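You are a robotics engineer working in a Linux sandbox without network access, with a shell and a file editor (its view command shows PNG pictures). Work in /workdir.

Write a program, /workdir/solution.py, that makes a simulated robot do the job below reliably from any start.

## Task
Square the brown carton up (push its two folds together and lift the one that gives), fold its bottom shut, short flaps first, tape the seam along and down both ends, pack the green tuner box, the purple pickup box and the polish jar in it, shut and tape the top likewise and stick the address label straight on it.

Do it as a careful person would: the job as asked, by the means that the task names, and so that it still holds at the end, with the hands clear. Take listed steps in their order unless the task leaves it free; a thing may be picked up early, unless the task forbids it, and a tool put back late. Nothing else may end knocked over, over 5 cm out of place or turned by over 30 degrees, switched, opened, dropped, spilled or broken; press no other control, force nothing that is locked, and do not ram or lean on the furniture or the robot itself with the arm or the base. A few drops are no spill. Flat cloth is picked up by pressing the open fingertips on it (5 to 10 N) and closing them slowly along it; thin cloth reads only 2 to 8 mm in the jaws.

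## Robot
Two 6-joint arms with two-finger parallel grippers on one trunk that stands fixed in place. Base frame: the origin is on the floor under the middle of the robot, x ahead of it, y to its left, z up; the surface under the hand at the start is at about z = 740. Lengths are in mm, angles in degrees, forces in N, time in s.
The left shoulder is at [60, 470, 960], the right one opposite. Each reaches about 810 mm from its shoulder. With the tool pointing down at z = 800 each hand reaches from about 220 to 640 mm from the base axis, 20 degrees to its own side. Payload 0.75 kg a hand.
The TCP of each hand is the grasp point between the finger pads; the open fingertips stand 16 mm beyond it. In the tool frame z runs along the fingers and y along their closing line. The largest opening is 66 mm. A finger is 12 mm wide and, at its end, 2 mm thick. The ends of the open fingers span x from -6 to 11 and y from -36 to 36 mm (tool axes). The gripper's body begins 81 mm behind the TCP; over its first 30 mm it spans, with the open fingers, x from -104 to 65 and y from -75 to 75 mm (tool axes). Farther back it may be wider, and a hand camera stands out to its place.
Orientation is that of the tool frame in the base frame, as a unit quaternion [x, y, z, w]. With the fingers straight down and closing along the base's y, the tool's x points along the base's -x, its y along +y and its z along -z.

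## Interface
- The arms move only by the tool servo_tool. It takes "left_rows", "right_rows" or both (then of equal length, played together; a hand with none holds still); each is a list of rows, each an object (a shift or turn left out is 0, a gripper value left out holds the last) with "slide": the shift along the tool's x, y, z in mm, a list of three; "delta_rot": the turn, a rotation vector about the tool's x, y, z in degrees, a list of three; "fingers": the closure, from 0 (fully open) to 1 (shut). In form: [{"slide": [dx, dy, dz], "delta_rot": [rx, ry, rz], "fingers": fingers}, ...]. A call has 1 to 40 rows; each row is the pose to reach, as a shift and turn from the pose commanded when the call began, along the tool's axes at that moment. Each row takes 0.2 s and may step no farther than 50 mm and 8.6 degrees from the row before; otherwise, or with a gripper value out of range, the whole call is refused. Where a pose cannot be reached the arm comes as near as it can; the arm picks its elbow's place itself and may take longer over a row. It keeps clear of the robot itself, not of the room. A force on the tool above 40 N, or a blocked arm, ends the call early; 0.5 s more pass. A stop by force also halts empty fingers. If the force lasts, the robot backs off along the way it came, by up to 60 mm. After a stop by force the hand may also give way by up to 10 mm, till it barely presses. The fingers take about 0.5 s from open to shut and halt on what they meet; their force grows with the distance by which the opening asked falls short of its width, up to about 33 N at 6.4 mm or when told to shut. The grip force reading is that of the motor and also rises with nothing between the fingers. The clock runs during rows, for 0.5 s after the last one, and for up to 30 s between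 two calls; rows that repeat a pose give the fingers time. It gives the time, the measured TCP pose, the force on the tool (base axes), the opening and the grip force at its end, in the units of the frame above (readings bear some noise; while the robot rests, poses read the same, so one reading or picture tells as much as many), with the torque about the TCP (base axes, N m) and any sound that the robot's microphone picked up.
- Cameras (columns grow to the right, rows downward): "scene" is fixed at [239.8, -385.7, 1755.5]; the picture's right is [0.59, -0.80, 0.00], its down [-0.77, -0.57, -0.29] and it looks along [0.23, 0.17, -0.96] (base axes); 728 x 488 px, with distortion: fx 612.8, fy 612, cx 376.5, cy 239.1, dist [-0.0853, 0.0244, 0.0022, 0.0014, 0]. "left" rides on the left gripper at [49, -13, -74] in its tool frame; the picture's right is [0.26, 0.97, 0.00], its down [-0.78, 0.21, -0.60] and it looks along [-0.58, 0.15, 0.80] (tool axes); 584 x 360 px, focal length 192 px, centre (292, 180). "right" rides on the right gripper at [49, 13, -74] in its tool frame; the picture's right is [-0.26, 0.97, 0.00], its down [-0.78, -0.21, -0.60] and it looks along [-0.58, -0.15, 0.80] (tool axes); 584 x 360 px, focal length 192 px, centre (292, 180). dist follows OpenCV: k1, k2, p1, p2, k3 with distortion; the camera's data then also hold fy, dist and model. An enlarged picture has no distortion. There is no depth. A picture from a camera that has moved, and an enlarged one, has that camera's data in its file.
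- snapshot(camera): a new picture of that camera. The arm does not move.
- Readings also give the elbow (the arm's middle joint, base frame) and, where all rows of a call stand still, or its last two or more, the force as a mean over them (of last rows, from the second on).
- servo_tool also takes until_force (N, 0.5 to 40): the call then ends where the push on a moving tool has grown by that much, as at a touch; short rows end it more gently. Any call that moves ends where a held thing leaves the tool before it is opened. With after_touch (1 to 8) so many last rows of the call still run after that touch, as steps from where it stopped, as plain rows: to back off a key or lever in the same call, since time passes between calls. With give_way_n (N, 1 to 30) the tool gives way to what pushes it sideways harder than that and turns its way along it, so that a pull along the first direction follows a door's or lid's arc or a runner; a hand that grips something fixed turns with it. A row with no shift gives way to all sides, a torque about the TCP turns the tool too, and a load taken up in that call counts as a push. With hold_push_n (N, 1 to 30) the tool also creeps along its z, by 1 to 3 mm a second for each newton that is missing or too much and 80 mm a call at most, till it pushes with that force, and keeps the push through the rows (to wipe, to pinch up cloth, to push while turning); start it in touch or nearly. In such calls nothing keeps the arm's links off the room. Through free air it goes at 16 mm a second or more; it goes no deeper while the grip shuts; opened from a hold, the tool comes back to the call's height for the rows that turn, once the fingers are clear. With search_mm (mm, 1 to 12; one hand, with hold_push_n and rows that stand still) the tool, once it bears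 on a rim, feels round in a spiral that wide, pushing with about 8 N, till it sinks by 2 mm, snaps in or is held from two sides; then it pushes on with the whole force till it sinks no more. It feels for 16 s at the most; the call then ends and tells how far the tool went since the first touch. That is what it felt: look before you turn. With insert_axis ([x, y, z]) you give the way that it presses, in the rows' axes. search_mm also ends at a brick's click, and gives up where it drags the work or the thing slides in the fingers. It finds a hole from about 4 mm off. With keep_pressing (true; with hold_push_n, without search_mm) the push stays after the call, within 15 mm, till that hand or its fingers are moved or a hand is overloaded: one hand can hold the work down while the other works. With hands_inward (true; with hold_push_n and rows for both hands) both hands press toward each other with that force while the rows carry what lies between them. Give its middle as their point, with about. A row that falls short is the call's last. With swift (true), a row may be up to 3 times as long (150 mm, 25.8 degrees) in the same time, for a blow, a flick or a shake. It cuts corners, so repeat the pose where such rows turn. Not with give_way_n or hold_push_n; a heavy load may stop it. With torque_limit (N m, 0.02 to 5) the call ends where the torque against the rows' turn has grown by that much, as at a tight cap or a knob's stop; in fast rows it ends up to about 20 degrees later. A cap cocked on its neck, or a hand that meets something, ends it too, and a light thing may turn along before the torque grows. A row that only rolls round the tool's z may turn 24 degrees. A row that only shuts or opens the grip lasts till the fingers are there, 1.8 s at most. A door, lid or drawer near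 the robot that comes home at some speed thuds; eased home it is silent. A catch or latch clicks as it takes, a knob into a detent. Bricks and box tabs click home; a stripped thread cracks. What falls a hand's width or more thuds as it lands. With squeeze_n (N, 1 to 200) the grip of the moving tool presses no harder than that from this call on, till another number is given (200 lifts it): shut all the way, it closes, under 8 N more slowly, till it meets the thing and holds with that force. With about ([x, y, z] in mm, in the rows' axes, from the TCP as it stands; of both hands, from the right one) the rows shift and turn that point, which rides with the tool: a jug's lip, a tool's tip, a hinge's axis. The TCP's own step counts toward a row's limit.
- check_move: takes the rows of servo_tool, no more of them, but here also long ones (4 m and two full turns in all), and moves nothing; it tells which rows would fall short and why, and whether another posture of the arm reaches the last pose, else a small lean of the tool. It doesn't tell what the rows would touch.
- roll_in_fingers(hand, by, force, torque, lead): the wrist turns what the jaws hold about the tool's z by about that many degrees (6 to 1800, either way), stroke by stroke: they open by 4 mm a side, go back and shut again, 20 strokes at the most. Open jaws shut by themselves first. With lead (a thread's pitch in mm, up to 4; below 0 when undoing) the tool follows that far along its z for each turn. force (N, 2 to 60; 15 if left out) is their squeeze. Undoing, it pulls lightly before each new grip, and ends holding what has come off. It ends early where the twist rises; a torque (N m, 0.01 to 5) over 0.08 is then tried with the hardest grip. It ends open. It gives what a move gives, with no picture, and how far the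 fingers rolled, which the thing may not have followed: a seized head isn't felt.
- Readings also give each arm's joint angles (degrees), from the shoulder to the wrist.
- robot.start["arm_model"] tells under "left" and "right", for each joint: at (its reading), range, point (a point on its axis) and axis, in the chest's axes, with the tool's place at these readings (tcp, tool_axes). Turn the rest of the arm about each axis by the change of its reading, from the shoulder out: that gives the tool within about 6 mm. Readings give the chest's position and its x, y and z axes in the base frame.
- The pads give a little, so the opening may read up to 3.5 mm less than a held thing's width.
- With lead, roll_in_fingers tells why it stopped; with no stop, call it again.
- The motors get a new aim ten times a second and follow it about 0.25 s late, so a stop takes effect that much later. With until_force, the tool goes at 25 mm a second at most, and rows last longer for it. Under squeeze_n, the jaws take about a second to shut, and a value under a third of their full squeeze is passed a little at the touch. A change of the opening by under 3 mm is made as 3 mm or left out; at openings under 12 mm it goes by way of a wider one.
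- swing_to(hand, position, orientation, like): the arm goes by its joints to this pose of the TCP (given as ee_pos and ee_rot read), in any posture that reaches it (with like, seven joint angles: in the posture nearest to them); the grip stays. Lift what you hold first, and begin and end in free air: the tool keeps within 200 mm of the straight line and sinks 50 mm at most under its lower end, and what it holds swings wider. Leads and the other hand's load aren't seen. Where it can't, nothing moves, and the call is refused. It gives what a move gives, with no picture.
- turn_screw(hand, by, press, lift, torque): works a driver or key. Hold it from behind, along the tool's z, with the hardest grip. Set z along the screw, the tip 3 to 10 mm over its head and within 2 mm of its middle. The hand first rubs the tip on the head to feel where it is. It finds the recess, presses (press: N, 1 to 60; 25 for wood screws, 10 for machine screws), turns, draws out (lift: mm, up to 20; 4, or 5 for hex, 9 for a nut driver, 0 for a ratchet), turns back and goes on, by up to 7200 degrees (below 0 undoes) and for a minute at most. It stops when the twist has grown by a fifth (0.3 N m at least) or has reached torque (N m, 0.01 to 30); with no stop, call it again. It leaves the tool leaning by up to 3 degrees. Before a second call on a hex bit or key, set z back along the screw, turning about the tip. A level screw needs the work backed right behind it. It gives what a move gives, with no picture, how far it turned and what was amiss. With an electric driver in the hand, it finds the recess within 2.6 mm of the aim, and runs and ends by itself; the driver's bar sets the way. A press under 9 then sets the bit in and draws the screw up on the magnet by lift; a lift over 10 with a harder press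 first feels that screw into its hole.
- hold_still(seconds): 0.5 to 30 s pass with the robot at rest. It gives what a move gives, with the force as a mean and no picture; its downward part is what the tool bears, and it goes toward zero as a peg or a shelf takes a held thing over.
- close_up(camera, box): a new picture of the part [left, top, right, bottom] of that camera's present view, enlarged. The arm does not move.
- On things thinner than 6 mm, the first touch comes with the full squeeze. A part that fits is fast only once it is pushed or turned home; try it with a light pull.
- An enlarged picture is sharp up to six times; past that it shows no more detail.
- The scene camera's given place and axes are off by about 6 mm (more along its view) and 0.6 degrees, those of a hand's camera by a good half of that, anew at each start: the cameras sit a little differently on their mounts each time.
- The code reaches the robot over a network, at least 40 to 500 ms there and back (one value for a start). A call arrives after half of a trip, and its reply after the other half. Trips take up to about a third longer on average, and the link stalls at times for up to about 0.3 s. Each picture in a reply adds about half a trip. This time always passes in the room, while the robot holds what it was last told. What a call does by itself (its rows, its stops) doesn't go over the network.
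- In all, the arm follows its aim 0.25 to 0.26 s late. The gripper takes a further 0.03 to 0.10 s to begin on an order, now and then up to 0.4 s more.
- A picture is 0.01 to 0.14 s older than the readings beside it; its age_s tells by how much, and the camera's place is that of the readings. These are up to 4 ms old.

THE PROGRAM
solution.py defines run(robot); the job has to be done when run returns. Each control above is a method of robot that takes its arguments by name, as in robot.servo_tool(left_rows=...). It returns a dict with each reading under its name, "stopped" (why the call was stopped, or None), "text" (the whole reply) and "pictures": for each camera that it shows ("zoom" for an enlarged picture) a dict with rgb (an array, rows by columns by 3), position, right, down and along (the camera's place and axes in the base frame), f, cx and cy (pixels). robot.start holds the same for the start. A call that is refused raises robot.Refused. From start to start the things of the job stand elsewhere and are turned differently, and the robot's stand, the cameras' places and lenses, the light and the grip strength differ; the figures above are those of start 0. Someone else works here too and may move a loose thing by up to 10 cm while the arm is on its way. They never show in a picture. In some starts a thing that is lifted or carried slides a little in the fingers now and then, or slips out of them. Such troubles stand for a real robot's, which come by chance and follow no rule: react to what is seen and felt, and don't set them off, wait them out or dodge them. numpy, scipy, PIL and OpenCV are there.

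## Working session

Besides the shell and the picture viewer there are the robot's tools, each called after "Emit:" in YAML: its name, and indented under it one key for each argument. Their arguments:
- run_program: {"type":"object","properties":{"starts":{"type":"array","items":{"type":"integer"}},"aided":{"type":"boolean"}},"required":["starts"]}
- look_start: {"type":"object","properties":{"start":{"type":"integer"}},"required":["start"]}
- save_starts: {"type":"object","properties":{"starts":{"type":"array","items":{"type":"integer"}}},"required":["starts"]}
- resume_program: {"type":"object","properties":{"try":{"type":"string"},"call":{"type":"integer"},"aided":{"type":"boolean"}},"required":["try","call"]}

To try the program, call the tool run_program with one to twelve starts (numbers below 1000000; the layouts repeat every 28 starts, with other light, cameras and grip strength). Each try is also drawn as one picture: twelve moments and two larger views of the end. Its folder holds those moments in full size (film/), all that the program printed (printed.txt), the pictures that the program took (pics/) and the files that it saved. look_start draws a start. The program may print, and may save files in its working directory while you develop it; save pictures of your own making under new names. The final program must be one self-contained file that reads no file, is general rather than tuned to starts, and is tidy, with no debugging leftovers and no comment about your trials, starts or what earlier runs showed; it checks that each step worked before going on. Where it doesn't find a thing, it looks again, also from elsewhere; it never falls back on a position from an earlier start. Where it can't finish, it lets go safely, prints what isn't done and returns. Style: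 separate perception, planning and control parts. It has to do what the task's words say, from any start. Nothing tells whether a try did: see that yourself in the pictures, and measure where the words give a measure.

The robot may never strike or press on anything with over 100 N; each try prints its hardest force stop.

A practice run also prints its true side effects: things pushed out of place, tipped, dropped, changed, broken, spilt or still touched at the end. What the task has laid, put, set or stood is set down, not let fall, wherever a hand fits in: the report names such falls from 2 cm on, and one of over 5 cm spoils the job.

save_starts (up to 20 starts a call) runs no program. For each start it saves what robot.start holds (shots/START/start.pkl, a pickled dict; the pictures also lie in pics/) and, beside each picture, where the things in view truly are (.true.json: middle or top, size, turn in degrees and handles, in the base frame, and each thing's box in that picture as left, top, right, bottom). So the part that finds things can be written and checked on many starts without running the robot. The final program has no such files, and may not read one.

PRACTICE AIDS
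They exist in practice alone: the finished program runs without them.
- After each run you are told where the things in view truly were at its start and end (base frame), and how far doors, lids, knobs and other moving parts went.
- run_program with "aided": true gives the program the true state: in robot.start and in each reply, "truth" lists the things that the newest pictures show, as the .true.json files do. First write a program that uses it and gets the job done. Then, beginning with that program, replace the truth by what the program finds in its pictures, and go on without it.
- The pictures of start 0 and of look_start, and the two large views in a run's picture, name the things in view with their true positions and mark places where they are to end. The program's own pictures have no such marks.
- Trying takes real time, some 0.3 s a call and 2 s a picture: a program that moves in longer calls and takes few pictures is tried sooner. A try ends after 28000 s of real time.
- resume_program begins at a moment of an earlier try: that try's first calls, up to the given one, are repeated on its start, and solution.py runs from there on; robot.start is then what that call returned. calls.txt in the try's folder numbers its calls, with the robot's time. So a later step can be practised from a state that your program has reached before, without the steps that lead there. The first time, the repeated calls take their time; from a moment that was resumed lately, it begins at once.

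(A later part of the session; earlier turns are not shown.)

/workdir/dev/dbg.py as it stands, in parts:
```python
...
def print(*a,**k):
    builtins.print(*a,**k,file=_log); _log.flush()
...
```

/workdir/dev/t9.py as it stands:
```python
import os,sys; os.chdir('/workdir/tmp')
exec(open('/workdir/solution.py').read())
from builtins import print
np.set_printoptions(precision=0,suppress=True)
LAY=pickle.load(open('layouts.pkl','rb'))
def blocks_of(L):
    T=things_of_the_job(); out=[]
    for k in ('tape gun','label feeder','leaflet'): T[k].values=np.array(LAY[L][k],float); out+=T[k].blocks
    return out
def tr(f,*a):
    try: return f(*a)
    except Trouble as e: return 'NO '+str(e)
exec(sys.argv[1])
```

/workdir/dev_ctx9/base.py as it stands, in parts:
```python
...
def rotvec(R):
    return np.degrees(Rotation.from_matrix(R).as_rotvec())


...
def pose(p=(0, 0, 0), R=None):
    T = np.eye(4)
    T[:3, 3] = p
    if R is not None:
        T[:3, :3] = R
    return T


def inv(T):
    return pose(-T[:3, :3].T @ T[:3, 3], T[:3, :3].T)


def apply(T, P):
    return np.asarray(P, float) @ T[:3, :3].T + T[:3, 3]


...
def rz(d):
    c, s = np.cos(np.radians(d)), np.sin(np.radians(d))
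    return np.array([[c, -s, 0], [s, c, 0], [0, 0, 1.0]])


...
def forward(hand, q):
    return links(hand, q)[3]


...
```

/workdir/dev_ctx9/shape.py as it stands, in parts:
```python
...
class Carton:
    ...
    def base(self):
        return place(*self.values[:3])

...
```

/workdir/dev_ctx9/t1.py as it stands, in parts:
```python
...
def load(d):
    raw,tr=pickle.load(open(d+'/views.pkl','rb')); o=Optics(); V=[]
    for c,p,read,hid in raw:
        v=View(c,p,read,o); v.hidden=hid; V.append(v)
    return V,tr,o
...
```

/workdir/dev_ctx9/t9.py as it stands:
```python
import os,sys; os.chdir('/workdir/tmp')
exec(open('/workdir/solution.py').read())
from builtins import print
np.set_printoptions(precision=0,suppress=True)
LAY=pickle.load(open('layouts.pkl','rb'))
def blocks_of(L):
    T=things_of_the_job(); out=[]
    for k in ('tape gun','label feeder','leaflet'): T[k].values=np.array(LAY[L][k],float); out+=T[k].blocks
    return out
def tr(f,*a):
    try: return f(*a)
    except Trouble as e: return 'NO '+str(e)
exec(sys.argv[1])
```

```bash
cd /workdir; cat > dev/mv.py <<'E'
import sys,pickle
exec(open('/workdir/dev/base.py').read())
d,a,b=sys.argv[1],int(sys.argv[2]),int(sys.argv[3]); U=pose((float(sys.argv[4]),float(sys.argv[5]),float(sys.argv[7])),rz(float(sys.argv[6])+90))
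I=lambda v:','.join('%d'%round(x) for x in v)
f=open('/workdir/runs/%s/moves.pkl'%d,'rb')
try:
    while True:
        m=pickle.load(f)
        if a<=m['n']<=b and m['h'][0] in (sys.argv[8:] or ['lr'])[0]:
            W,A=inv(U)@forward(m['h'],m['want']),inv(U)@forward(m['h'],m['q'])
            print(m['n'],m['h'][0],'tip',I(apply(A,(0,0,16))),'lag',I(apply(W,(0,0,16))-apply(A,(0,0,16))),'rot',I(rotvec(W[:3,:3]@A[:3,:3].T)),'ff',I(m['push']@U[:3,:3]),'F',I(m['F']@U[:3,:3]),'w %.0f'%m['w'])
except EOFError: pass
E
python3 dev/mv.py 059_start32 176 191 437 -153 44 923.5 l; python3 dev/t9.py "
c=standing((437,-153,44)); U=c.seam; H=c.hinge('back')
for h,T in (('left',lever_pose(H,(88,45,180),0)),('left',lever_pose(H,(88,45,180),46)),('right',pin_path(c,(-83,30,-10,30,180))[2]),('right',front_push(c,(-60,52,180),45))):
    q=posture(h,T); J=np.array([torques(h,q,[(3,(0,0,16),U[:3,i])]) for i in range(3)]).T
    C=J.T@np.diag(1/STIFFNESS)@J*1000*np.pi/180
    print(h,'compliance mm/N',np.array2string(C,precision=1).replace('\n',''))
"
```

```text
176 l tip 139,-66,65 lag -1,-2,0 rot 0,0,0 ff 0,0,0 F -2,0,4 w 66
177 l tip 78,-67,13 lag -2,7,-7 rot -1,0,-1 ff 0,0,-10 F 4,-5,18 w 65
178 l tip 79,-67,12 lag -1,7,-10 rot -1,0,-1 ff 0,0,-11 F 6,-4,19 w 65
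179 l tip 79,-67,12 lag -1,7,-9 rot -1,0,-1 ff 0,0,-14 F 2,-4,21 w 65
180 l tip 84,-64,-14 lag -7,3,17 rot -1,2,-1 ff 0,0,-17 F -12,0,16 w 66
182 l tip 81,-51,19 lag -3,16,-6 rot -1,0,-2 ff 0,0,-21 F 17,-12,25 w 36
184 l tip 81,-33,31 lag -4,17,-12 rot 2,0,0 ff 0,0,-15 F -1,-4,19 w 65
186 l tip 81,-33,32 lag -4,17,-13 rot 2,0,-1 ff 0,0,-15 F -2,-4,19 w 65
187 l tip 81,-33,31 lag -4,17,-13 rot 2,0,0 ff 0,0,-18 F -5,-3,22 w 65
188 l tip 81,-33,31 lag -4,17,-13 rot 2,0,0 ff 0,0,-21 F -5,-3,25 w 65
190 l tip 81,-46,28 lag -4,0,-15 rot 0,-1,0 ff 0,0,-20 F 10,-5,16 w 3
191 l tip 81,-46,28 lag -4,0,-14 rot -1,-1,0 ff 0,0,-23 F -5,-2,24 w 3
left compliance mm/N [[ 0.6  0.3 -0.8] [ 0.3  3.   0.2] [-0.8  0.2  2.5]]
left compliance mm/N [[ 0.5  0.3 -0.5] [ 0.3  3.2  0. ] [-0.5  0.   2.4]]
right compliance mm/N [[ 1.7 -0.3  0.1] [-0.3  0.9 -0.4] [ 0.1 -0.4  1.4]]
right compliance mm/N [[ 1.9  0.1 -0.1] [ 0.1  0.7 -0.6] [-0.1 -0.6  1.4]]
```

```bash
cd /workdir; ls; wc -l dev/*.py; cat dev/shape.py
```

```text
__pycache__
all.sh
dev
dev_ctx9
dry.py
lg.sh
mk.py
mk.sh
pics
runs
shots
sim.sh
solution.py
start0
tmp
   355 dev/base.py
   253 dev/base_old.py
    26 dev/bird.py
    27 dev/camerr.py
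   133 dev/dbg.py
     6 dev/dry_more.py
    18 dev/e1.py
     6 dev/e2.py
    11 dev/e3.py
    12 dev/e4.py
    35 dev/e5.py
    18 dev/e6.py
    23 dev/e7.py
    16 dev/e8.py
     6 dev/ed.py
   217 dev/eye.py
   167 dev/find.py
    48 dev/fitcam.py
    27 dev/fitcam2.py
    32 dev/fitj.py
    30 dev/fitj2.py
    91 dev/geo.py
    20 dev/gun0.py
    23 dev/gungeo.py
   631 dev/job.py
    16 dev/lay.py
    19 dev/mont.py
    12 dev/mv.py
   500 dev/plan.py
    10 dev/plat.py
   183 dev/shape.py
   104 dev/sq.py
    49 dev/t1.py
    30 dev/t2.py
    26 dev/t3.py
    13 dev/t4.py
    21 dev/t5.py
    20 dev/t6.py
    13 dev/t7.py
    22 dev/t8.py
    13 dev/t9.py
    13 dev/viewcal.py
     5 dev/x.py
     7 dev/x2.py
  3307 total
def lattice(xs, ys, zs):
    return np.array(np.meshgrid(xs, ys, zs), float).reshape(3, -1).T


def cuboid(size, middle=(0, 0, 0)):
    return lattice(*[(-s / 2, s / 2) for s in size]) + middle


def cylinder(radius, low, high, n=20):
    a = np.linspace(0, 2 * np.pi, n, endpoint=False)
    return np.array([(radius * np.cos(t), radius * np.sin(t), z) for t in a for z in (low, high)])


def place(x, y, yaw, z=TABLE):
    return pose((x, y, z), rz(yaw))


def heading(v):
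    return np.degrees(np.arctan2(v[1], v[0]))


def wrapped(angle, period=360.0):
    return (angle + period / 2) % period - period / 2


LENGTH, WIDTH, WALL, FLAP, CARD = 240.0, 170.0, 101.0, 85.5, 3.5
SIDES = ('left', 'front', 'right', 'back')


def wall_frames(corner):
    """Frames in the middle of the carton's walls (x along the wall, y inward, z toward the upper flaps) and their lengths.

    The carton's own frame has x along the seam toward the left and y toward the front wall; corner is 90 when it is square.
    """
    c, s = WIDTH / 2 * np.cos(np.radians(corner)), WIDTH / 2 * np.sin(np.radians(corner))
    ends = np.array([(LENGTH / 2 - c, -s, 0), (LENGTH / 2 + c, s, 0), (c - LENGTH / 2, s, 0), (-LENGTH / 2 - c, -s, 0)])
    return [(pose((a + b) / 2, rz(heading(b - a))) @ pose((0, -CARD / 2, 0)), length)
            for a, b, length in zip(ends, np.roll(ends, -1, axis=0), (WIDTH, LENGTH) * 2)]


def hinge_height(length):
    return 51.0 if length == LENGTH else 47.0


def carton_solids(K, corner, upper, lower):
    """The twelve panels of the carton; upper and lower give the angles by which its flaps are folded in."""
    out = []
    for (F, length), up, down in zip(wall_frames(corner), upper, lower):
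        h = hinge_height(length)
        out.append(apply(K @ F, cuboid((length, CARD, 2 * h))))
        for k, angle in ((1, up), (-1, down)):
            c, s = np.cos(np.radians(angle)), np.sin(np.radians(angle))
            panel = cuboid((length - 3, CARD, FLAP), (0, 0, FLAP / 2)) @ np.array([[1, 0, 0], [0, c, -s], [0, s, c]])
            out.append(apply(K @ F, (panel + (0, 0, h)) * (1, 1, k)))
    return out


def lying_frame(x, y, yaw, corner):
    """The carton's frame when its front wall lies at this place on the table, the bottom flaps toward the robot."""
    c, s = WIDTH / 2 * np.cos(np.radians(corner)), WIDTH / 2 * np.sin(np.radians(corner))
    return place(x, y, yaw) @ pose((0, -c, CARD + s), np.column_stack([Y, -Z, -X]))


class Carton:
    """The carton: values are x, y, its turn, its corner's angle and the angles of the upper flaps; z tells how it stands."""

    name = 'carton'
    LYING, BOTTOM_UP, TOP_UP = TABLE, TABLE + 136.5, TABLE + 53.5

    def __init__(self, values=None, z=TABLE):
        self.values, self.z = None if values is None else np.array(values, float), z

    @property
    def base(self):
        return place(*self.values[:3])

    @property
    def frame(self):
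        x, y, yaw, corner = self.values[:4]
        return lying_frame(x, y, yaw, corner) if self.z == self.LYING else place(x, y, yaw + 90, self.z)

    @property
    def seam(self):
        """The frame in the middle of the upper opening, at the height of the short flaps' hinges."""
        return self.frame @ pose((0, 0, hinge_height(WIDTH)))

    def hinge(self, side):
        """The frame on an upper flap's hinge: x along it, y inward, z up."""
        F, length = wall_frames(self.values[3])[SIDES.index(side)]
        return self.frame @ F @ pose((0, 0, hinge_height(length)))

    @property
    def solids(self):
        return carton_solids(self.frame, self.values[3], self.values[4:], [90.0 * (self.z == self.TOP_UP)] * 4)

    def parts(self, values):
        return {'brown': Carton(values, self.z).solids}

    @property
    def blocks(self):
        P = apply(inv(self.base), np.vstack(self.solids))
        return [Block(self.base @ pose((P.min(0) + P.max(0)) / 2), np.ptp(P, axis=0))]


ITEMS = {'green tuner box': (115.0, 50.0, 34.0), 'purple pickup box': (90.0, 52.0, 38.0), 'polish jar': (52.0, 52.0, 42.0)}
FEEDER, LABEL = (120.0, 118.0, 75.0), (46.0, 76.0, 0.4)
EASEL = pose(R=ry(30))
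HANDLE = cuboid((129, 18, 29), (-125, -24, 0))
ROLL = cylinder(52.5, -23, 25, 24) + (0, 1.5, 0)
ROLLER = vec(105.7, -62.3, 0)
GUN = np.vstack([cylinder(54, -29, 29, 8), lattice((94, 118), (-74, -38), (-29, 29)), lattice((-193, -130), (-33, -11), (-18, 18))])


def item_solids(name, T):
    size = ITEMS[name]
    return [apply(T, cylinder(size[0] / 2, 0, size[2]) if name == 'polish jar' else cuboid(size, (0, 0, size[2] / 2)))]


def finger_points(opening, side):
    return np.vstack([lattice((-3 - 0.25 * d, 11 + 0.24 * d), [side * (opening / 2 + w) for w in (0, 2 + 0.36 * d)], (16 - d,))
                      for d in (0, 20, 42, 65)])


BODY = np.vstack([lattice((-25, 25), (-75, -38, 0, 38, 75), (-72, -97)),
                  lattice((-104, -65), (-22, 22), (-81, -108, -135)),
                  lattice((45, 66), (-22, 22), (-66, -86)),
                  lattice((-32, 32), (-28, 28), (-120, -160, -200, -225))])
FOREARM = lattice((-30, 30), (-30, 30), (0, 75, 150, 225, 290))


def hand_points(opening=66.0):
    """Points on the outside of a hand, in the tool frame."""
    return np.vstack([finger_points(opening, -1), finger_points(opening, 1), BODY])


class Block:
    """An obstacle: a box given by the pose of its middle and its size."""

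    def __init__(self, T, size):
        self.T, self.half = T, np.asarray(size, float) / 2

    def distance(self, points):
        d = np.abs((points - self.T[:3, 3]) @ self.T[:3, :3]) - self.half
        return np.linalg.norm(np.maximum(d, 0), axis=-1) + np.minimum(d.max(axis=-1), 0)

    @property
    def corners(self):
        return apply(self.T, cuboid(2 * self.half))


def standing_block(T, size):
    return Block(T @ pose((0, 0, size[2] / 2)), size)


SHELF = 833.0
PLATFORM = Block(pose((-120, 0, SHELF - 200)), (600, 1180, 400))
POST = Block(pose((-250, 0, 1200)), (240, 240, 800))
TOP = Block(pose((600, 0, TABLE - 100)), (900, 2400, 200))


def column(hand):
    return Block(pose((60, 470 * SIDE[hand], 900)), (150, 150, 180))


def arm_blocks(hand, q):
    upper, fore, _, tool = links(hand, q)
    return [Block(upper @ pose((15, 0, 150)), (110, 80, 380)), Block(fore @ pose((0, 0, 150)), (70, 75, 340)),
            Block(tool @ pose((-19, 0, -105)), (172, 50, 75)), Block(tool @ pose((0, 0, -85)), (52, 152, 30)),
            Block(tool @ pose((0, 0, -28)), (44, 100, 88)), Block(tool @ pose((0, 0, -165)), (66, 60, 130))]


def direction(azimuth, down=0.0):
    return rz(azimuth) @ ry(down) @ X


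def level(azimuth, down, roll=0.0):
    """Tool axes with the fingers pointing this way and the jaws level, the camera under them; then rolled."""
    return aim(direction(azimuth, down), direction(azimuth + 90)) @ rz(roll)


def leaning(way, angle):
    """The direction that leans from straight down toward a level direction by this angle."""
    return -Z * np.cos(np.radians(angle)) + unit(way) * np.sin(np.radians(angle))
```

```bash
cd /workdir; cat dev/job.py
```

```text
OVERVIEWS = {'left': [((440, 150), -30, 65, 480), ((430, -230), -75, 48, 600), ((430, -230), -50, 45, 520, -50),
                      ((430, -230), -100, 42, 570, 40), ((430, -230), -75, 45, 520, 150), ((430, -120), -50, 65, 480, -110)],
             'right': [((430, -230), 20, 60, 520), ((430, -230), 75, 45, 520), ((430, -230), -15, 48, 480, -20),
                       ((430, -230), 40, 75, 470, -60), ((430, -230), 50, 52, 470, 140), ((440, -560), -10, 65, 480)]}
REGIONS = {'flat carton': ((430, -140), (200, 220)), 'tape gun': ((480, -570), (220, 260)), 'label feeder': ((570, 110), (220, 230)),
           'leaflet': ((690, -170), (150, 220))}
TRIES = 5
STORE = ((10, -82), (10, 0), (10, 82))


class Job:
    """The steps of the job, and what is known between them."""

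    def __init__(self, robot):
        self.rig = Rig(robot)
        self.sight = Sight(self.rig)
        self.things = dict(things_of_the_job(), carton=Carton())
        self.fixed = [Block(pose((600, 0, 780)), (900, 2400, 100)), Block(pose((760, -150, 880)), (400, 700, 280))]
        self.held = dict.fromkeys(HANDS)
        self.busy = []

    @property
    def carton(self):
        return self.things['carton']

    def blocks(self, *without):
        return self.fixed + [b for name, t in self.things.items() if t.values is not None and name not in without for b in t.blocks]

    def travel(self, hand, T, fingers=None, then=(), without=()):
        """Takes a hand round the obstacles to a pose from which it can go on through the poses in then."""
        rig, other = self.rig, HANDS[hand == 'left']
        path = [T] + route(T, then, 60, 15)
        flip = int(min(ease(hand, path, 1), 12) > min(ease(hand, path, 0), 12) + 2)
        qs = postures(hand, T)
        if not qs or margin(qs[flip]) < 0:
            raise Trouble('the %s hand cannot reach' % hand)
        blocks = self.blocks(*without) + arm_blocks(other, rig.arm[other].q)
        rig.drive({hand: way_round(hand, rig.arm[hand].want, qs[flip], blocks, held=self.held[hand])},
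                  None if fingers is None else {hand: fingers}, push={hand: np.zeros(3)})
        if not rig.reply['stopped'] and not (rig.arm[hand].in_step and np.linalg.norm(rig.arm[hand].lag) < 14):
            rig.swing(hand, qs[flip])

    def holds(self, hand, width):
        return max(width - 6, 0.8) < self.rig.arm[hand].width < width + 4

    def rest(self, hand):
        self.travel(hand, pose((290, 430 * SIDE[hand], 1010), level(0, 90)))

    def look_at(self, hand, point, distance=330.0, turn=0.0):
        """A picture of a point, from as steeply above as the arm can."""
        blocks = self.blocks()
        options = [(looking(hand, point, bearing(hand, point) + turn + t, down, d), abs(down - 62) / 60 + abs(t) / 90 + (d - distance) / 400)
                   for t in (0, -20, 20) for down in (75, 62, 50, 40) for d in distance + vec(0, 70, 150, 250)]
        T, _ = best(options, lambda o: o[1] + strain(hand, o[:1]) + shortfall(clearance(o[:1], blocks), 40, 30), 'look')
        self.travel(hand, T)
        return self.sight.view(hand)

    def look_for(self, hand, thing, middle, reach):
        """Looks for a thing from several sides."""
        views = []
        for turn, distance in ((0, 380), (35, 420), (-35, 420), (0, 520)):
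            views += [self.look_at(hand, (*middle, thing.z), distance, turn)]
            if locate(views[-1:], thing, middle, reach) or locate(views + [self.sight.view('scene')], thing, middle, reach):
                return
        raise Trouble('the %s is not to be seen' % thing.name)

    def survey(self):
        """Finds the things, and with them how far the arms' readings are off."""
        views, carton = [], self.things['flat carton']
        for i in range(len(OVERVIEWS['left'])):
            for hand in HANDS:
                point, *way = OVERVIEWS[hand][i]
                self.travel(hand, looking(hand, (*point, TABLE), *way), fingers=float(i not in (0, 5)))
            views += [self.sight.view(camera) for camera in HANDS + ('scene',) * (i in (0, 5))]
        open_views = views[:2] + views[-3:-1]
        carton.values, _ = search(views, carton, *REGIONS[carton.name])
        if self.sight.calibrate([carton], views, open_views, (40, 30, 24, 16, 10, 6, 4)) < 0.6:
            raise Trouble('the flat carton is not to be seen')
        regions = {name: REGIONS.get(name, ((410, 130), (220, 260))) for name in ('tape gun', 'label feeder', *ITEMS)}
        found = [self.things[name] for name, region in regions.items() if locate(views, self.things[name], *region)]
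        self.sight.calibrate([carton] + found, views, open_views, (6, 4, 3, 3))
        for name, region in regions.items():
            if self.things[name].values is None:
                self.look_for('right' if name == 'tape gun' else 'left', self.things[name], *region)
        locate_leaflet(views, self.things['leaflet'], *REGIONS['leaflet'])
        print('leaflet',self.things['leaflet'].values)
        self.fixed = []
        self.things['carton'], carton.values = lying(carton.frame, 2.0), None

    def pick(self, hand, thing, options):
        """Takes up a thing that is to be packed, by one of the options, which begin with a grasp and its cost; gives that option."""
        rig = self.rig
        for _ in range(6):
            blocks = self.blocks(thing.name)
            before = thing.frame
            option = best(options, lambda g: pick_cost(hand, before @ g[0], blocks) + g[1], 'reach the ' + thing.name, 8)
            grasp = option[0]
            self.travel(hand, above(before @ grasp), 0, [before @ grasp])
            if not locate([self.sight.view(hand)], thing, thing.values[:2], 25):
                self.look_for(hand, thing, thing.values[:2], 150)
                continue
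            if len(thing.turns) > 1:
                thing.values[2] = heading(before[:, 0]) + wrapped(thing.values[2] - heading(before[:, 0]), 180)
            if gap(before, thing.frame)[0] > 20 or gap(before, thing.frame)[1] > 15:
                continue
            T = thing.frame @ grasp
            rig.move(hand, above(T, 45), mm=20)
            rig.move(hand, T, mm=12)
            if not rig.reply['stopped'] and rig.arm[hand].lag[2] > -8:
                rig.grip(hand, 1)
                self.held[hand] = apply(inv(grasp), item_points(thing.name))
                rig.move(hand, *way_up(hand, T, self.held[hand], blocks), mm=15)
                if self.holds(hand, ITEMS[thing.name][1]):
                    return option
                rig.move(hand, T, mm=15)
                rig.grip(hand, 0)
                self.held[hand] = None
            rig.move(hand, above(T))
        raise Trouble('the %s could not be taken up' % thing.name)

    def put(self, hand, T, closure=0.0):
        """Sets the held thing down from above and lets go."""
        rig, arm = self.rig, self.rig.arm[hand]
        rig.trim(hand)
        rig.move(hand, shifted(T, 12 * Z), mm=20)
        rig.move(hand, shifted(T, -2 * Z), mm=5)
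        arm.load, arm.point, self.held[hand] = [], vec(0, 0, 16), None
        rig.grip(hand, closure)
        arm.bias[:] = 0

    def clear_table(self):
        """Sets the things that are to be packed on the robot's platform, where both hands reach them."""
        rig, waiting = self.rig, list(ITEMS)
        for spot in STORE:
            room = {name: min(pick_cost('left', self.things[name].frame @ g, self.blocks(name)) + cost for g, cost in grasps_of(name))
                    for name in waiting}
            thing = self.things[min(room, key=room.get)]
            grasp, _ = self.pick('left', thing, grasps_of(thing.name))
            upright = pose(grasp[:3, 3], jaws_level(grasp[:3, :3]))
            turns = [t - heading(grasp[:3, 1]) for t in (90, 270)]
            turn = best(turns, lambda t: pick_cost('left', place(*spot, t, SHELF) @ upright, [POST]), 'reach the platform')
            T = place(*spot, turn, SHELF) @ upright
            self.travel('left', shifted(T, 60 * Z), then=[T], without=[thing.name])
            self.put('left', T)
            rig.move('left', shifted(T, 60 * Z))
            thing.values, thing.z = vec(*spot, turn), SHELF
            waiting.remove(thing.name)

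    def watch(self, *hands):
        """Takes hands out of the way, to where they see the carton from their own side."""
        middle, blocks = self.carton.frame[:3, 3], self.blocks()
        for hand in hands:
            options = [(looking(hand, middle, -SIDE[hand] * azimuth, down, distance), abs(azimuth - 80) / 50 + abs(down - 42) / 30 + abs(distance - 500) / 200)
                       for azimuth in (65, 80, 95) for down in (32, 42, 52) for distance in (440, 500, 560)]
            T, _ = best(options, lambda o: o[1] + strain(hand, o[:1]) + shortfall(clearance(o[:1], blocks), 60, 30), 'watch the carton')
            self.travel(hand, T)

    def see_carton(self, flaps=3.0, others=()):
        """Finds the carton anew, and tells whether it is where it was thought to be; others are what else it may be like."""
        before, free = self.carton, [h for h in HANDS if h not in self.busy]
        for attempt in range(3):
            if attempt == 1:
                self.watch(*free)
            views = [self.look_at(h, before.frame[:3, 3], 450) if attempt == 2 and h in free else self.sight.view(h) for h in HANDS]
            views += [self.sight.view('scene')]
            carton, agreement = fit_carton(views, before, flaps)
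            if agreement < 0.7:
                guess = max((search_carton(views, c, 144, 35) for c in (before, *others)), key=lambda c: brown_area(views, c))
                carton, agreement = max([(carton, agreement), fit_carton(views, guess, flaps)], key=lambda pair: pair[1])
            if agreement > 0.55:
                self.things['carton'] = carton
                shift, turn = gap(carton.frame, before.frame)
                return attempt == 0 and shift < 20 and turn < 10
        raise Trouble('the carton is not to be seen')

    def slide_flat(self):
        """Presses on the flat carton and slides it to where there is room; tells whether it was there already."""
        rig, here = self.rig, self.carton.base
        F = plan_flat(here, self.blocks('carton'))
        print('plan flat',F[:2,3],'%.0f'%heading(F[:,0]))
        if F is here:
            return True
        grasps = [pose((0, -85, 26), level(a, 90)) for a in range(0, 360, 30)]
        grasp = best(grasps, lambda g: strain('right', [above(here @ g), here @ g, F @ g]), 'slide the carton')
        self.watch('left')
        self.travel('right', above(here @ grasp), 0, [here @ grasp])
        if self.see_carton():
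            rig.move('right', shifted(here @ grasp, 10 * Z), mm=20)
            rig.touch('right', -Z, 24, 3)
            height = rig.goal('right')[2, 3] - (here @ grasp)[2, 3]
            rig.move('right', shifted(here @ grasp, height * Z), push=-3 * Z)
            rig.move('right', shifted(F @ grasp, height * Z), mm=8, deg=2)
            rig.move('right', shifted(F @ grasp, height * Z), push=-3 * Z + 2.5 * unit((F - here)[:3, 3] + 1e-6))
            rig.move('right', shifted(F @ grasp, 20 * Z), above(F @ grasp), push=0 * Z)
            self.carton.values[:3] = lying(F, 0).values[:3]
            self.watch('right')
            return self.see_carton()
        return False

    def lift_fold(self, force):
        """Pushes the lying carton's folds together, lifts the right one, and bends the corners past square so that they stay."""
        rig, corner = self.rig, self.carton.values[3]
        corner = corner if corner > 7 else 2.0
        ways = squarings(self.carton.base, self.blocks('carton'))
        way, slide = best(ways, ways.get, 'square the carton', 12)
        print('plan',way,slide,'%.1f'%ways[way,slide])
        stop = stop_pose(self.carton.base, *way)
        self.travel('left', shifted(stop, 60 * Z), 1, [stop])
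        self.travel('right', notch_pose(self.carton.base, corner, -24, 70), 0)
        if not self.see_carton():
            return
        F, rise = self.carton.base, 0.0
        rig.both(shifted(stop_pose(F, *way), 12 * Z), notch_pose(F, corner, -24, 6), mm=15)
        if not rig.touch('left', -Z, 30, 6):
            raise Trouble('the left hand does not find the table')
        if corner < 7:
            rig.touch('right', -Z, 30, 2.5, 2)
            rise = np.clip(rig.at('right')[2, 3] - notch_pose(F, corner)[2, 3] + 8, -6, 6)
        rig.move('right', notch_pose(F, corner, -24, rise))
        rig.move('right', notch_pose(F, corner, -8, rise), mm=6)
        if rig.touch('right', F[:3, 1], 56, 4):
            F = F @ pose((0, (rig.at('right') - notch_pose(F, corner))[:3, 3] @ F[:3, 1], 0))
            print('   rise %.1f shift %.1f'%(rise,(F-self.carton.base)[:3,3]@F[:3,1]))

            def lift(*angles):
                return [notch_pose(F, a, np.interp(a, (4, 8, 11, 20, 90), (8, 17, 17, 8, 4)), rise + np.interp(a, (60, 90), (0, -3)))
                        for a in np.arange(*angles)]

            squeeze = np.outer(np.interp(np.arange(30), (0, 5, 12, 29), (0, force, force, 0)), F[:3, 1])
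            rig.play({'right': lift(corner + 1, corner + 30.5, 1.0), 'left': [rig.goal('left')]}, push={'right': squeeze, 'left': -squeeze}); show('lifted'); truth()
            if rig.arm['right'].lag @ F[:3, 1] > 13.5 and corner < 7:
                rig.play({'right': lift(corner + 30, corner, -2.0)})
            elif not rig.play({'right': lift(min(corner + 32, 90), 91, 2.0)})['stopped']:
                show('90','right'); truth()
                self.bend_corners(F, slide, rise - 3)
        rig.move('right', shifted(rig.goal('right'), 70 * Z - 20 * F[:3, 1]), mm=15)
        rig.move('left', shifted(rig.goal('left'), 30 * Z + 10 * F[:3, 1]))

    def bend_corners(self, F, slide, rise):
        """Goes on from the lifted fold, past square and back."""
        rig = self.rig
        rig.move('left', shifted(rig.at('left'), 3 * Z))
        if slide:
            rig.both(*(shifted(rig.goal(h), -slide * F[:3, 1]) for h in HANDS), mm=8)
            F = F @ pose((0, -slide, 0))
        rig.move('left', shifted(rig.goal('left'), 12 * F[:3, 1] + 20 * Z), mm=15)
        self.things['carton'] = lying(F, 90.0)
        self.watch('left'); truth('slid')
        rig.play({'right': [notch_pose(F, a, 4, rise) for a in np.linspace(90, OVERBENT, 16)]}); show('over','right'); truth()
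        rig.play({'right': [notch_pose(F, a, 4, rise + 5) for a in np.linspace(OVERBENT, 84, 14)]})

    def square_up(self):
        for attempt in range(TRIES + 2):
            if self.carton.values[3] < 12 and not self.slide_flat():
                continue
            self.lift_fold(min(3 + 3 * attempt, 12))
            self.watch('right', 'left')
            self.see_carton(others=[lying(self.carton.base, a) for a in (2, 25, 50, 70, 90)])
            if self.carton.values[3] > 70:
                return
        raise Trouble('the carton would not open')
< truncated lines 262-390 >
...ft flap down while the outer one bends the back flap over it and presses that flat."""
        rig, H = self.rig, self.carton.hinge('back'); truth('low')
        rows = [(turn, 66) for turn in np.linspace(0, LEVERED, 11)[1:]] + [(LEVERED, opening) for opening in (58, 50, 43, 36)]
        rig.play({'left': [lever_pose(H, grasp, *row) for row in rows]}, {'left': [1 - row[1] / 66 for row in rows]},
                 push={'left': -(force + 4) * Z}, loose=True); show('levered','left'); truth()
        self.turn_flap('left', H, grasp, FLATTENING, push={'left': -15 * Z}); show('88','left'); truth()
        self.press_down('left', flap_pose(H, grasp, 90, -9, 64, 40), 15, 21)
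        self.turn_flap('left', H, grasp, [(90, -9, opening, 40) for opening in (55, 46, 36, 26, 16)] + [(90, -4, 0, 40), (90, 0, 0, 40)])
        self.press_down('left', flap_pose(H, grasp, 90, 0, 0, 40), 20, 23); truth('back')

    def fold_front(self, way):
        rig, carton = self.rig, self.carton
        self.travel('right', shifted(front_push(carton, way, -22), 45 * Z), then=[front_push(carton, way, a) for a in (-22, 90)])
        rig.move('right', front_push(carton, way, -22), mm=15)
        angles = np.arange(-16, 91, 5.3)
        forces = [np.interp(a, (0, 30, 60, 90), (0, 2, 6, 12)) * -Z + np.interp(a, (-5, 10, 70, 90), (0, 1.5, 2, 0)) * carton.hinge('front')[:3, 1] for a in angles]
        rig.play({'right': [front_push(carton, way, a) for a in angles]}, push={'right': forces})
        self.press_down('right', front_push(carton, way, 90), 15, 20); truth('front')

    def hold_seam(self, grasp):
        """While the right hand holds the front flap, the left one moves on to the seam and takes both flaps over."""
        rig, H = self.rig, self.carton.hinge('back')
        rig.move('left', flap_pose(H, grasp, 56, 0, 0, 43), mm=8, push=-2 * Z)
        rig.move('left', holding_pose(H, grasp, 54), mm=10, fingers=0.4, loose=True)
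        rig.play({'left': [holding_pose(H, grasp, a) for a in (62, 70, 77, 83, 88)]}, push={'left': -9 * Z}, loose=True)
        self.press_down('left', holding_pose(H, grasp), 19, 19)
        rig.move('right', shifted(rig.goal('right'), 70 * Z), push=0 * Z, mm=20); show('hold','left')

    def close_flaps(self):
        """Folds the short flaps and then the long ones; the left hand stays on the seam."""
        rig, blocks = self.rig, self.blocks('carton')
        spot = plan_work(self.carton.z, blocks, self.carton.values[:2])
        there = standing(spot, self.carton.z)
        back, pin = best(BACK_GRASPS, lambda g: back_flap_cost(there, g, blocks), 'fold the back flap', 12), plan_pin(there, blocks)
        front, pinning = plan_front_push(there, back, blocks), pin_path(there, pin)
        print('plan',back,pin,front)
        grasp = self.take_short('right', spot, arm_blocks('left', posture('left', back_flap_path(there, back)[0]))[2:])
        self.slide_standing(spot, grasp); truth('slid')
        self.pull_square(there, back)
        self.fold_right(grasp)
        self.travel('right', shifted(pinning[0], 25 * Z), 1, pinning)
        rig.move('right', *pinning[:2], mm=15, push=0 * Z)
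        self.press_down('right', pinning[2], 11, 20)
        self.carton.values[6] = 100
        self.leave_flap('left')
        self.busy += HANDS
        self.fold_back(back, self.fold_left(back))
        rig.move('right', *pinning[1::-1], mm=20, push=0 * Z)
        self.busy.remove('right')
        self.carton.values[4:] = 90, 0, 90, 90
        self.fold_front(front)
        self.hold_seam(back)
        self.carton.values[4:] = 90

    def take_gun(self):
        rig, gun = self.rig, self.things['tape gun']
        grasp = pose(29 * Z) @ GUN_GRASP
        for _ in range(TRIES):
            before = gun.frame
            self.travel('right', above(before @ grasp, 130), 0.2, [before @ grasp])
            if not locate([self.sight.view('right')], gun, gun.values[:2], 30):
                self.look_for('right', gun, gun.values[:2], 160)
            if gap(before, gun.frame)[0] > 20 or gap(before, gun.frame)[1] > 10:
                continue
            T = gun.frame @ grasp
            rig.move('right', above(T, 50), mm=20)
            rig.move('right', T, mm=12)
            rig.grip('right', 1)
            arm = rig.arm['right']
            arm.load, arm.point = [(3, apply(inv(GUN_GRASP), (-15, -8, 0)), 3 * Z)], apply(inv(GUN_GRASP), ROLLER)
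            self.held['right'] = apply(inv(GUN_GRASP), GUN)
            rig.move('right', shifted(T, 110 * Z), mm=15); show('gun','right'); print('   gun err',err(gun))
            if self.holds('right', 22):
                return
            self.put('right', T)
        raise Trouble('the tape gun could not be taken up')

    def return_gun(self):
        T = self.things['tape gun'].frame @ pose(29 * Z) @ GUN_GRASP
        self.travel('right', shifted(T, 90 * Z), then=[T], without=['tape gun'])
        self.put('right', T, 0.2)
        self.rig.move('right', above(T))

    def roll(self, U, rows, step=6.0):
        """Takes the roller from the first of some rows through the others."""
        rows = np.array(rows, float)
        counts = np.ceil(np.max(np.abs(np.diff(rows, axis=0)) / (step, step, 4, 3, 3), axis=1)).astype(int)
        rows = np.vstack([np.linspace(a, b, n + 1)[1:] for a, b, n in zip(rows, rows[1:], counts)])
        reply = self.rig.play({'right': gun_path(U, rows)}, push={'right': [U[:3, :3] @ vec(r[3], 0, r[4]) for r in rows]}, loose=True)
        show_gun(U)
        return reply

    def tape(self):
        """Tapes the seam, which the left hand holds shut, from the right end wall to the left one."""
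        rig = self.rig
        self.watch('right')
        self.see_carton()
        U, slope = self.carton.seam, best(SLOPES, lambda s: tape_cost(self.carton, s), 'reach the seam', 12)
        point, way = plan_steadying(self.carton, slope, self.blocks('carton'))
        print('plan',slope,point,way)
        self.take_gun()
        path = gun_path(U, TAPE_UP + TAPE_ALONG)
        self.travel('right', gun_pose(U, -175, -45, -25), then=path, without=['tape gun'])
        rig.move('right', path[0])
        rig.trim('right')
        self.roll(U, TAPE_UP[:4]); self.roll(U, TAPE_UP[3:])
        rig.move('left', shifted(rig.goal('left'), 20 * Z + 25 * U[:3, 0]), push=0 * Z, mm=15)
        rig.move('left', reaching(U, np.add(point, (20, -10, 25)), way), reaching(U, np.add(point, (0, 0, 6)), way), fingers=1)
        rig.move('left', reaching(U, np.add(point, (0, 0, -2)), way), mm=2, push=-12 * Z); show('steady','left')
        self.roll(U, TAPE_UP[-1:] + TAPE_ALONG, 9); truth()
        draw, cut = tape_off(slope)
        self.roll(U, TAPE_ALONG[-1:] + draw, 5); zoom(apply(U,(130,0,0)),130)
        for rows in zip(draw[-1:] + cut, cut):
            if 'snap' in self.roll(U, rows)['text']:
                break
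        truth()
        rig.move('right', shifted(rig.goal('right'), 25 * U[:3, 0] + 15 * Z), push=0 * Z, mm=10)
        rig.move('right', shifted(rig.goal('right'), 110 * Z + 50 * U[:3, 1]), mm=20)
        rig.arm['right'].bias[:] = 0
        self.busy.remove('left')
        rig.move('left', shifted(rig.goal('left'), 50 * Z), push=0 * Z); zoom(apply(U,(130,0,0)),130)
        self.return_gun()

    def wipe_tail(self):
        """The right hand holds the carton down while the left one smooths the tape's tail on to the end wall."""
        rig, blocks = self.rig, self.blocks('carton')
        for _ in range(TRIES):
            U, down = self.carton.seam, best(WIPES, lambda d: wipe_cost(self.carton, d, blocks), 'reach the tail', 12)
            way = best([(azimuth, 80, roll) for azimuth in (-20, 0, 20) for roll in (0, 180)],
                       lambda w: strain('right', [reaching(U, (-45, 0, z), w) for z in (90, 0)]), 'hold the carton')
            self.travel('right', reaching(U, (-45, 0, 90), way), 0)
            self.travel('left', shifted(wipe_path(U, down)[0], 40 * Z), 0.7, wipe_path(U, down))
            if self.see_carton(1.0):
                break
        U = self.carton.seam
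        path = wipe_path(U, down); rig.robot.snapshot(camera='left')
        rig.move('right', reaching(U, (-45, 0, SURFACE + 6), way), mm=15)
        rig.move('right', reaching(U, (-45, 0, SURFACE - 2), way), mm=2, push=-13 * Z)
        rig.move('left', *path[:2], mm=12)
        rig.move('left', path[2], mm=5, push=-3 * U[:3, 0])
        rig.move('left', *path[3:5], mm=6); show('wiped'); truth()
        rig.move('left', path[5], shifted(path[5], 30 * U[:3, 0] + 40 * Z), push=0 * Z, mm=15); rig.robot.snapshot(camera='left')
        rig.move('right', reaching(U, (-45, 0, 90), way), push=0 * Z, mm=20)

    def turn_over(self):
        """Takes the carton between both hands, rolls it over and sets it down on its bottom."""
        rig = self.rig
        for _ in range(TRIES):
            spot, rows, grasps = plan_turning(self.carton, self.blocks('carton'))
            print('plan',spot,grasps)
            for hand in HANDS:
                path = carrying_path(rows, hand, *grasps[hand])
                self.travel(hand, path[0], 0, path[1:])
            if self.see_carton(1.0):
                break
        start = self.carton.frame @ pose(R=rot(X, 180)) @ BALANCE
        rows = [(blend(start, rows[0][0], min(1, i / 20)) @ inv(rows[0][0]) @ M, a, b) for i, (M, a, b) in enumerate(rows)]
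        paths = {h: carrying_path(rows, h, *grasps[h])[1:-1] for h in HANDS}
        inward = {h: [-SIDE[h] * M[:3, 0] for M, _, _ in rows] for h in HANDS}
        rig.both(*(shifted(paths[h][0], -16 * inward[h][0]) for h in HANDS), mm=15)
        rig.both(*(paths[h][0] for h in HANDS), mm=4)
        rig.play({h: paths[h][:1] * 4 for h in HANDS}, push={h: 11 * inward[h][0] for h in HANDS}); show('held'); truth()
        for a, b in ((1, 25), (25, 57), (57, 81)):
            rig.play({h: paths[h][a:b] for h in HANDS}, push={h: 11 * np.array(inward[h][a:b]) for h in HANDS}, loose=True); show('turning'); truth()
        rig.both(*(shifted(paths[h][-1], -3 * Z) for h in HANDS), loose=True)
        rig.both(*(shifted(paths[h][-1], -12 * inward[h][-1]) for h in HANDS), mm=3, push=dict.fromkeys(HANDS, 0 * Z), loose=True)
        rig.both(*(shifted(paths[h][-1], -20 * inward[h][-1] + 45 * Z) for h in HANDS), mm=15)
        self.things['carton'] = standing(spot, Carton.TOP_UP)
        self.watch(*HANDS)
        self.see_carton()

    def pack(self):
        """Takes the things from the platform and sets them in the carton."""
        rig, inside = self.rig, []
        for name in PACKING:
            thing = self.things[name]
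            self.watch('left')
            grasp, cost, turn = self.pick('right', thing, packings('right', self.carton, name, wall_blocks(self.carton) + inside))
            print('plan pack',name[:5],I(grasp[:3,3]),I(100*grasp[:3,2]),'%.1f'%cost)
            thing.values = None
            for _ in range(TRIES):
                path = packing_path(packed_frame(self.carton, name, turn) @ grasp)
                self.travel('right', path[0], then=path)
                if self.see_carton():
                    break
            F = packed_frame(self.carton, name, turn)
            path = packing_path(F @ grasp)
            rig.trim('right')
            rig.move('right', *path[:-1], mm=15)
            self.put('right', path[-1]); show('put','right')
            rig.move('right', path[0], mm=20)
            inside.append(standing_block(F, ITEMS[name])); rig.robot.snapshot(camera='right'); print('   in', I(F[:3,3]), TRUTH.get(name,{}).get('centre'))

    def take_label(self):
        """Pinches the label where it stands out from the feeder and peels it off; gives the pinch and how to lay the label."""
        rig, feeder = self.rig, self.things['label feeder']
        for _ in range(TRIES):
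            middle = apply(feeder.frame, ON_FEEDER[:3, 3])
            if not locate([self.look_at('left', middle, 240)], feeder, feeder.values[:2], 30):
                self.look_for('left', feeder, feeder.values[:2], 160)
            pinch, slope, *laying = plan_label(feeder, self.carton, self.blocks('label feeder', 'carton'))
            print('plan label',pinch,slope,laying,err(feeder))
            path = peeling_path(feeder.frame @ ON_FEEDER, pinch, slope)
            self.travel('left', path[0], 0.55, path)
            rig.move('left', path[1], mm=15)
            rig.trim('left')
            rig.move('left', path[2], mm=6); zoom(middle,70); zoom(middle,70,'right')
            rig.grip('left', 1); show('pinched','left')
            rig.move('left', *path[3:5], mm=3, loose=True); show('peeled','left'); zoom(middle,70); zoom(middle,70,'right')
            rig.move('left', path[5], mm=10, loose=True); show('up','left'); print('   ',TRUTH.get('address label'))
            self.held['left'] = lattice((-55, 65), (0,), (16, 75))
            return pinch, *laying

    def dab(self, F, way, points):
        """The right hand's fingertips press on a label at points that are each given by x and the jaws' opening."""
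        steps = [(x, opening, z, force) for x, opening in points for z, force in ((9, 0), (9, 0), (4, 0), (0, 3), (-1, 8), (-1, 8), (-1, 8), (9, 0))]
        self.rig.play({'right': [reaching(F, (x, 0, z), way) for x, _, z, _ in steps]}, {'right': [1 - s[1] / 66 for s in steps]},
                      push={'right': [-s[3] * Z for s in steps]}, loose=True)

    def label(self):
        """Lays the label on the carton's top, across the seam's direction, and presses it on."""
        rig = self.rig
        self.watch('right')
        pinch, slope, shift = self.take_label()
        F = label_place(self.carton, shift)
        path = laying_path(F, pinch, slope)
        way = plan_dabbing(F, path[4])
        self.travel('left', path[0], then=path)
        self.travel('right', reaching(F, (50, 0, 110), way), 0)
        rig.move('left', path[1], mm=12)
        rig.trim('left'); rig.move('left', path[1]); zoom(F[:3,3],70); zoom(F[:3,3],70,'right'); print('   ',TRUTH.get('address label'))
        rig.move('left', *path[2:5], mm=2.5, loose=True); show('laid','left'); zoom(F[:3,3],70,'right')
        rig.move('right', reaching(F, (14, 0, 20), way), mm=15)
        self.dab(F, way, [(14, 58), (14, 30), (14, 0)])
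        rig.move('right', reaching(F, (8, 0, 4), way), reaching(F, (8, 0, -1), way), mm=3, push=-8 * Z)
        rig.move('left', shifted(path[4], 5 * Z), fingers=0.82, loose=True)
        rig.move('left', path[5], mm=3, loose=True); show('left off'); zoom(F[:3,3],70)
        rig.move('left', path[6], mm=15, loose=True)
        self.held['left'], rig.arm['left'].bias[:] = None, 0
        rig.move('right', reaching(F, (8, 0, 9), way), push=0 * Z)
        self.dab(F, way, [(0, 0), (0, 30), (0, 58), (-14, 58), (-14, 30), (-14, 0)])
        rig.move('right', reaching(F, (12, 0, 90), way), fingers=0, loose=True); zoom(F[:3,3],70); zoom(F[:3,3],70,'right'); print('   ',I(F[:3,3]),'%.0f'%heading(F[:,0]),TRUTH.get('address label'))
```

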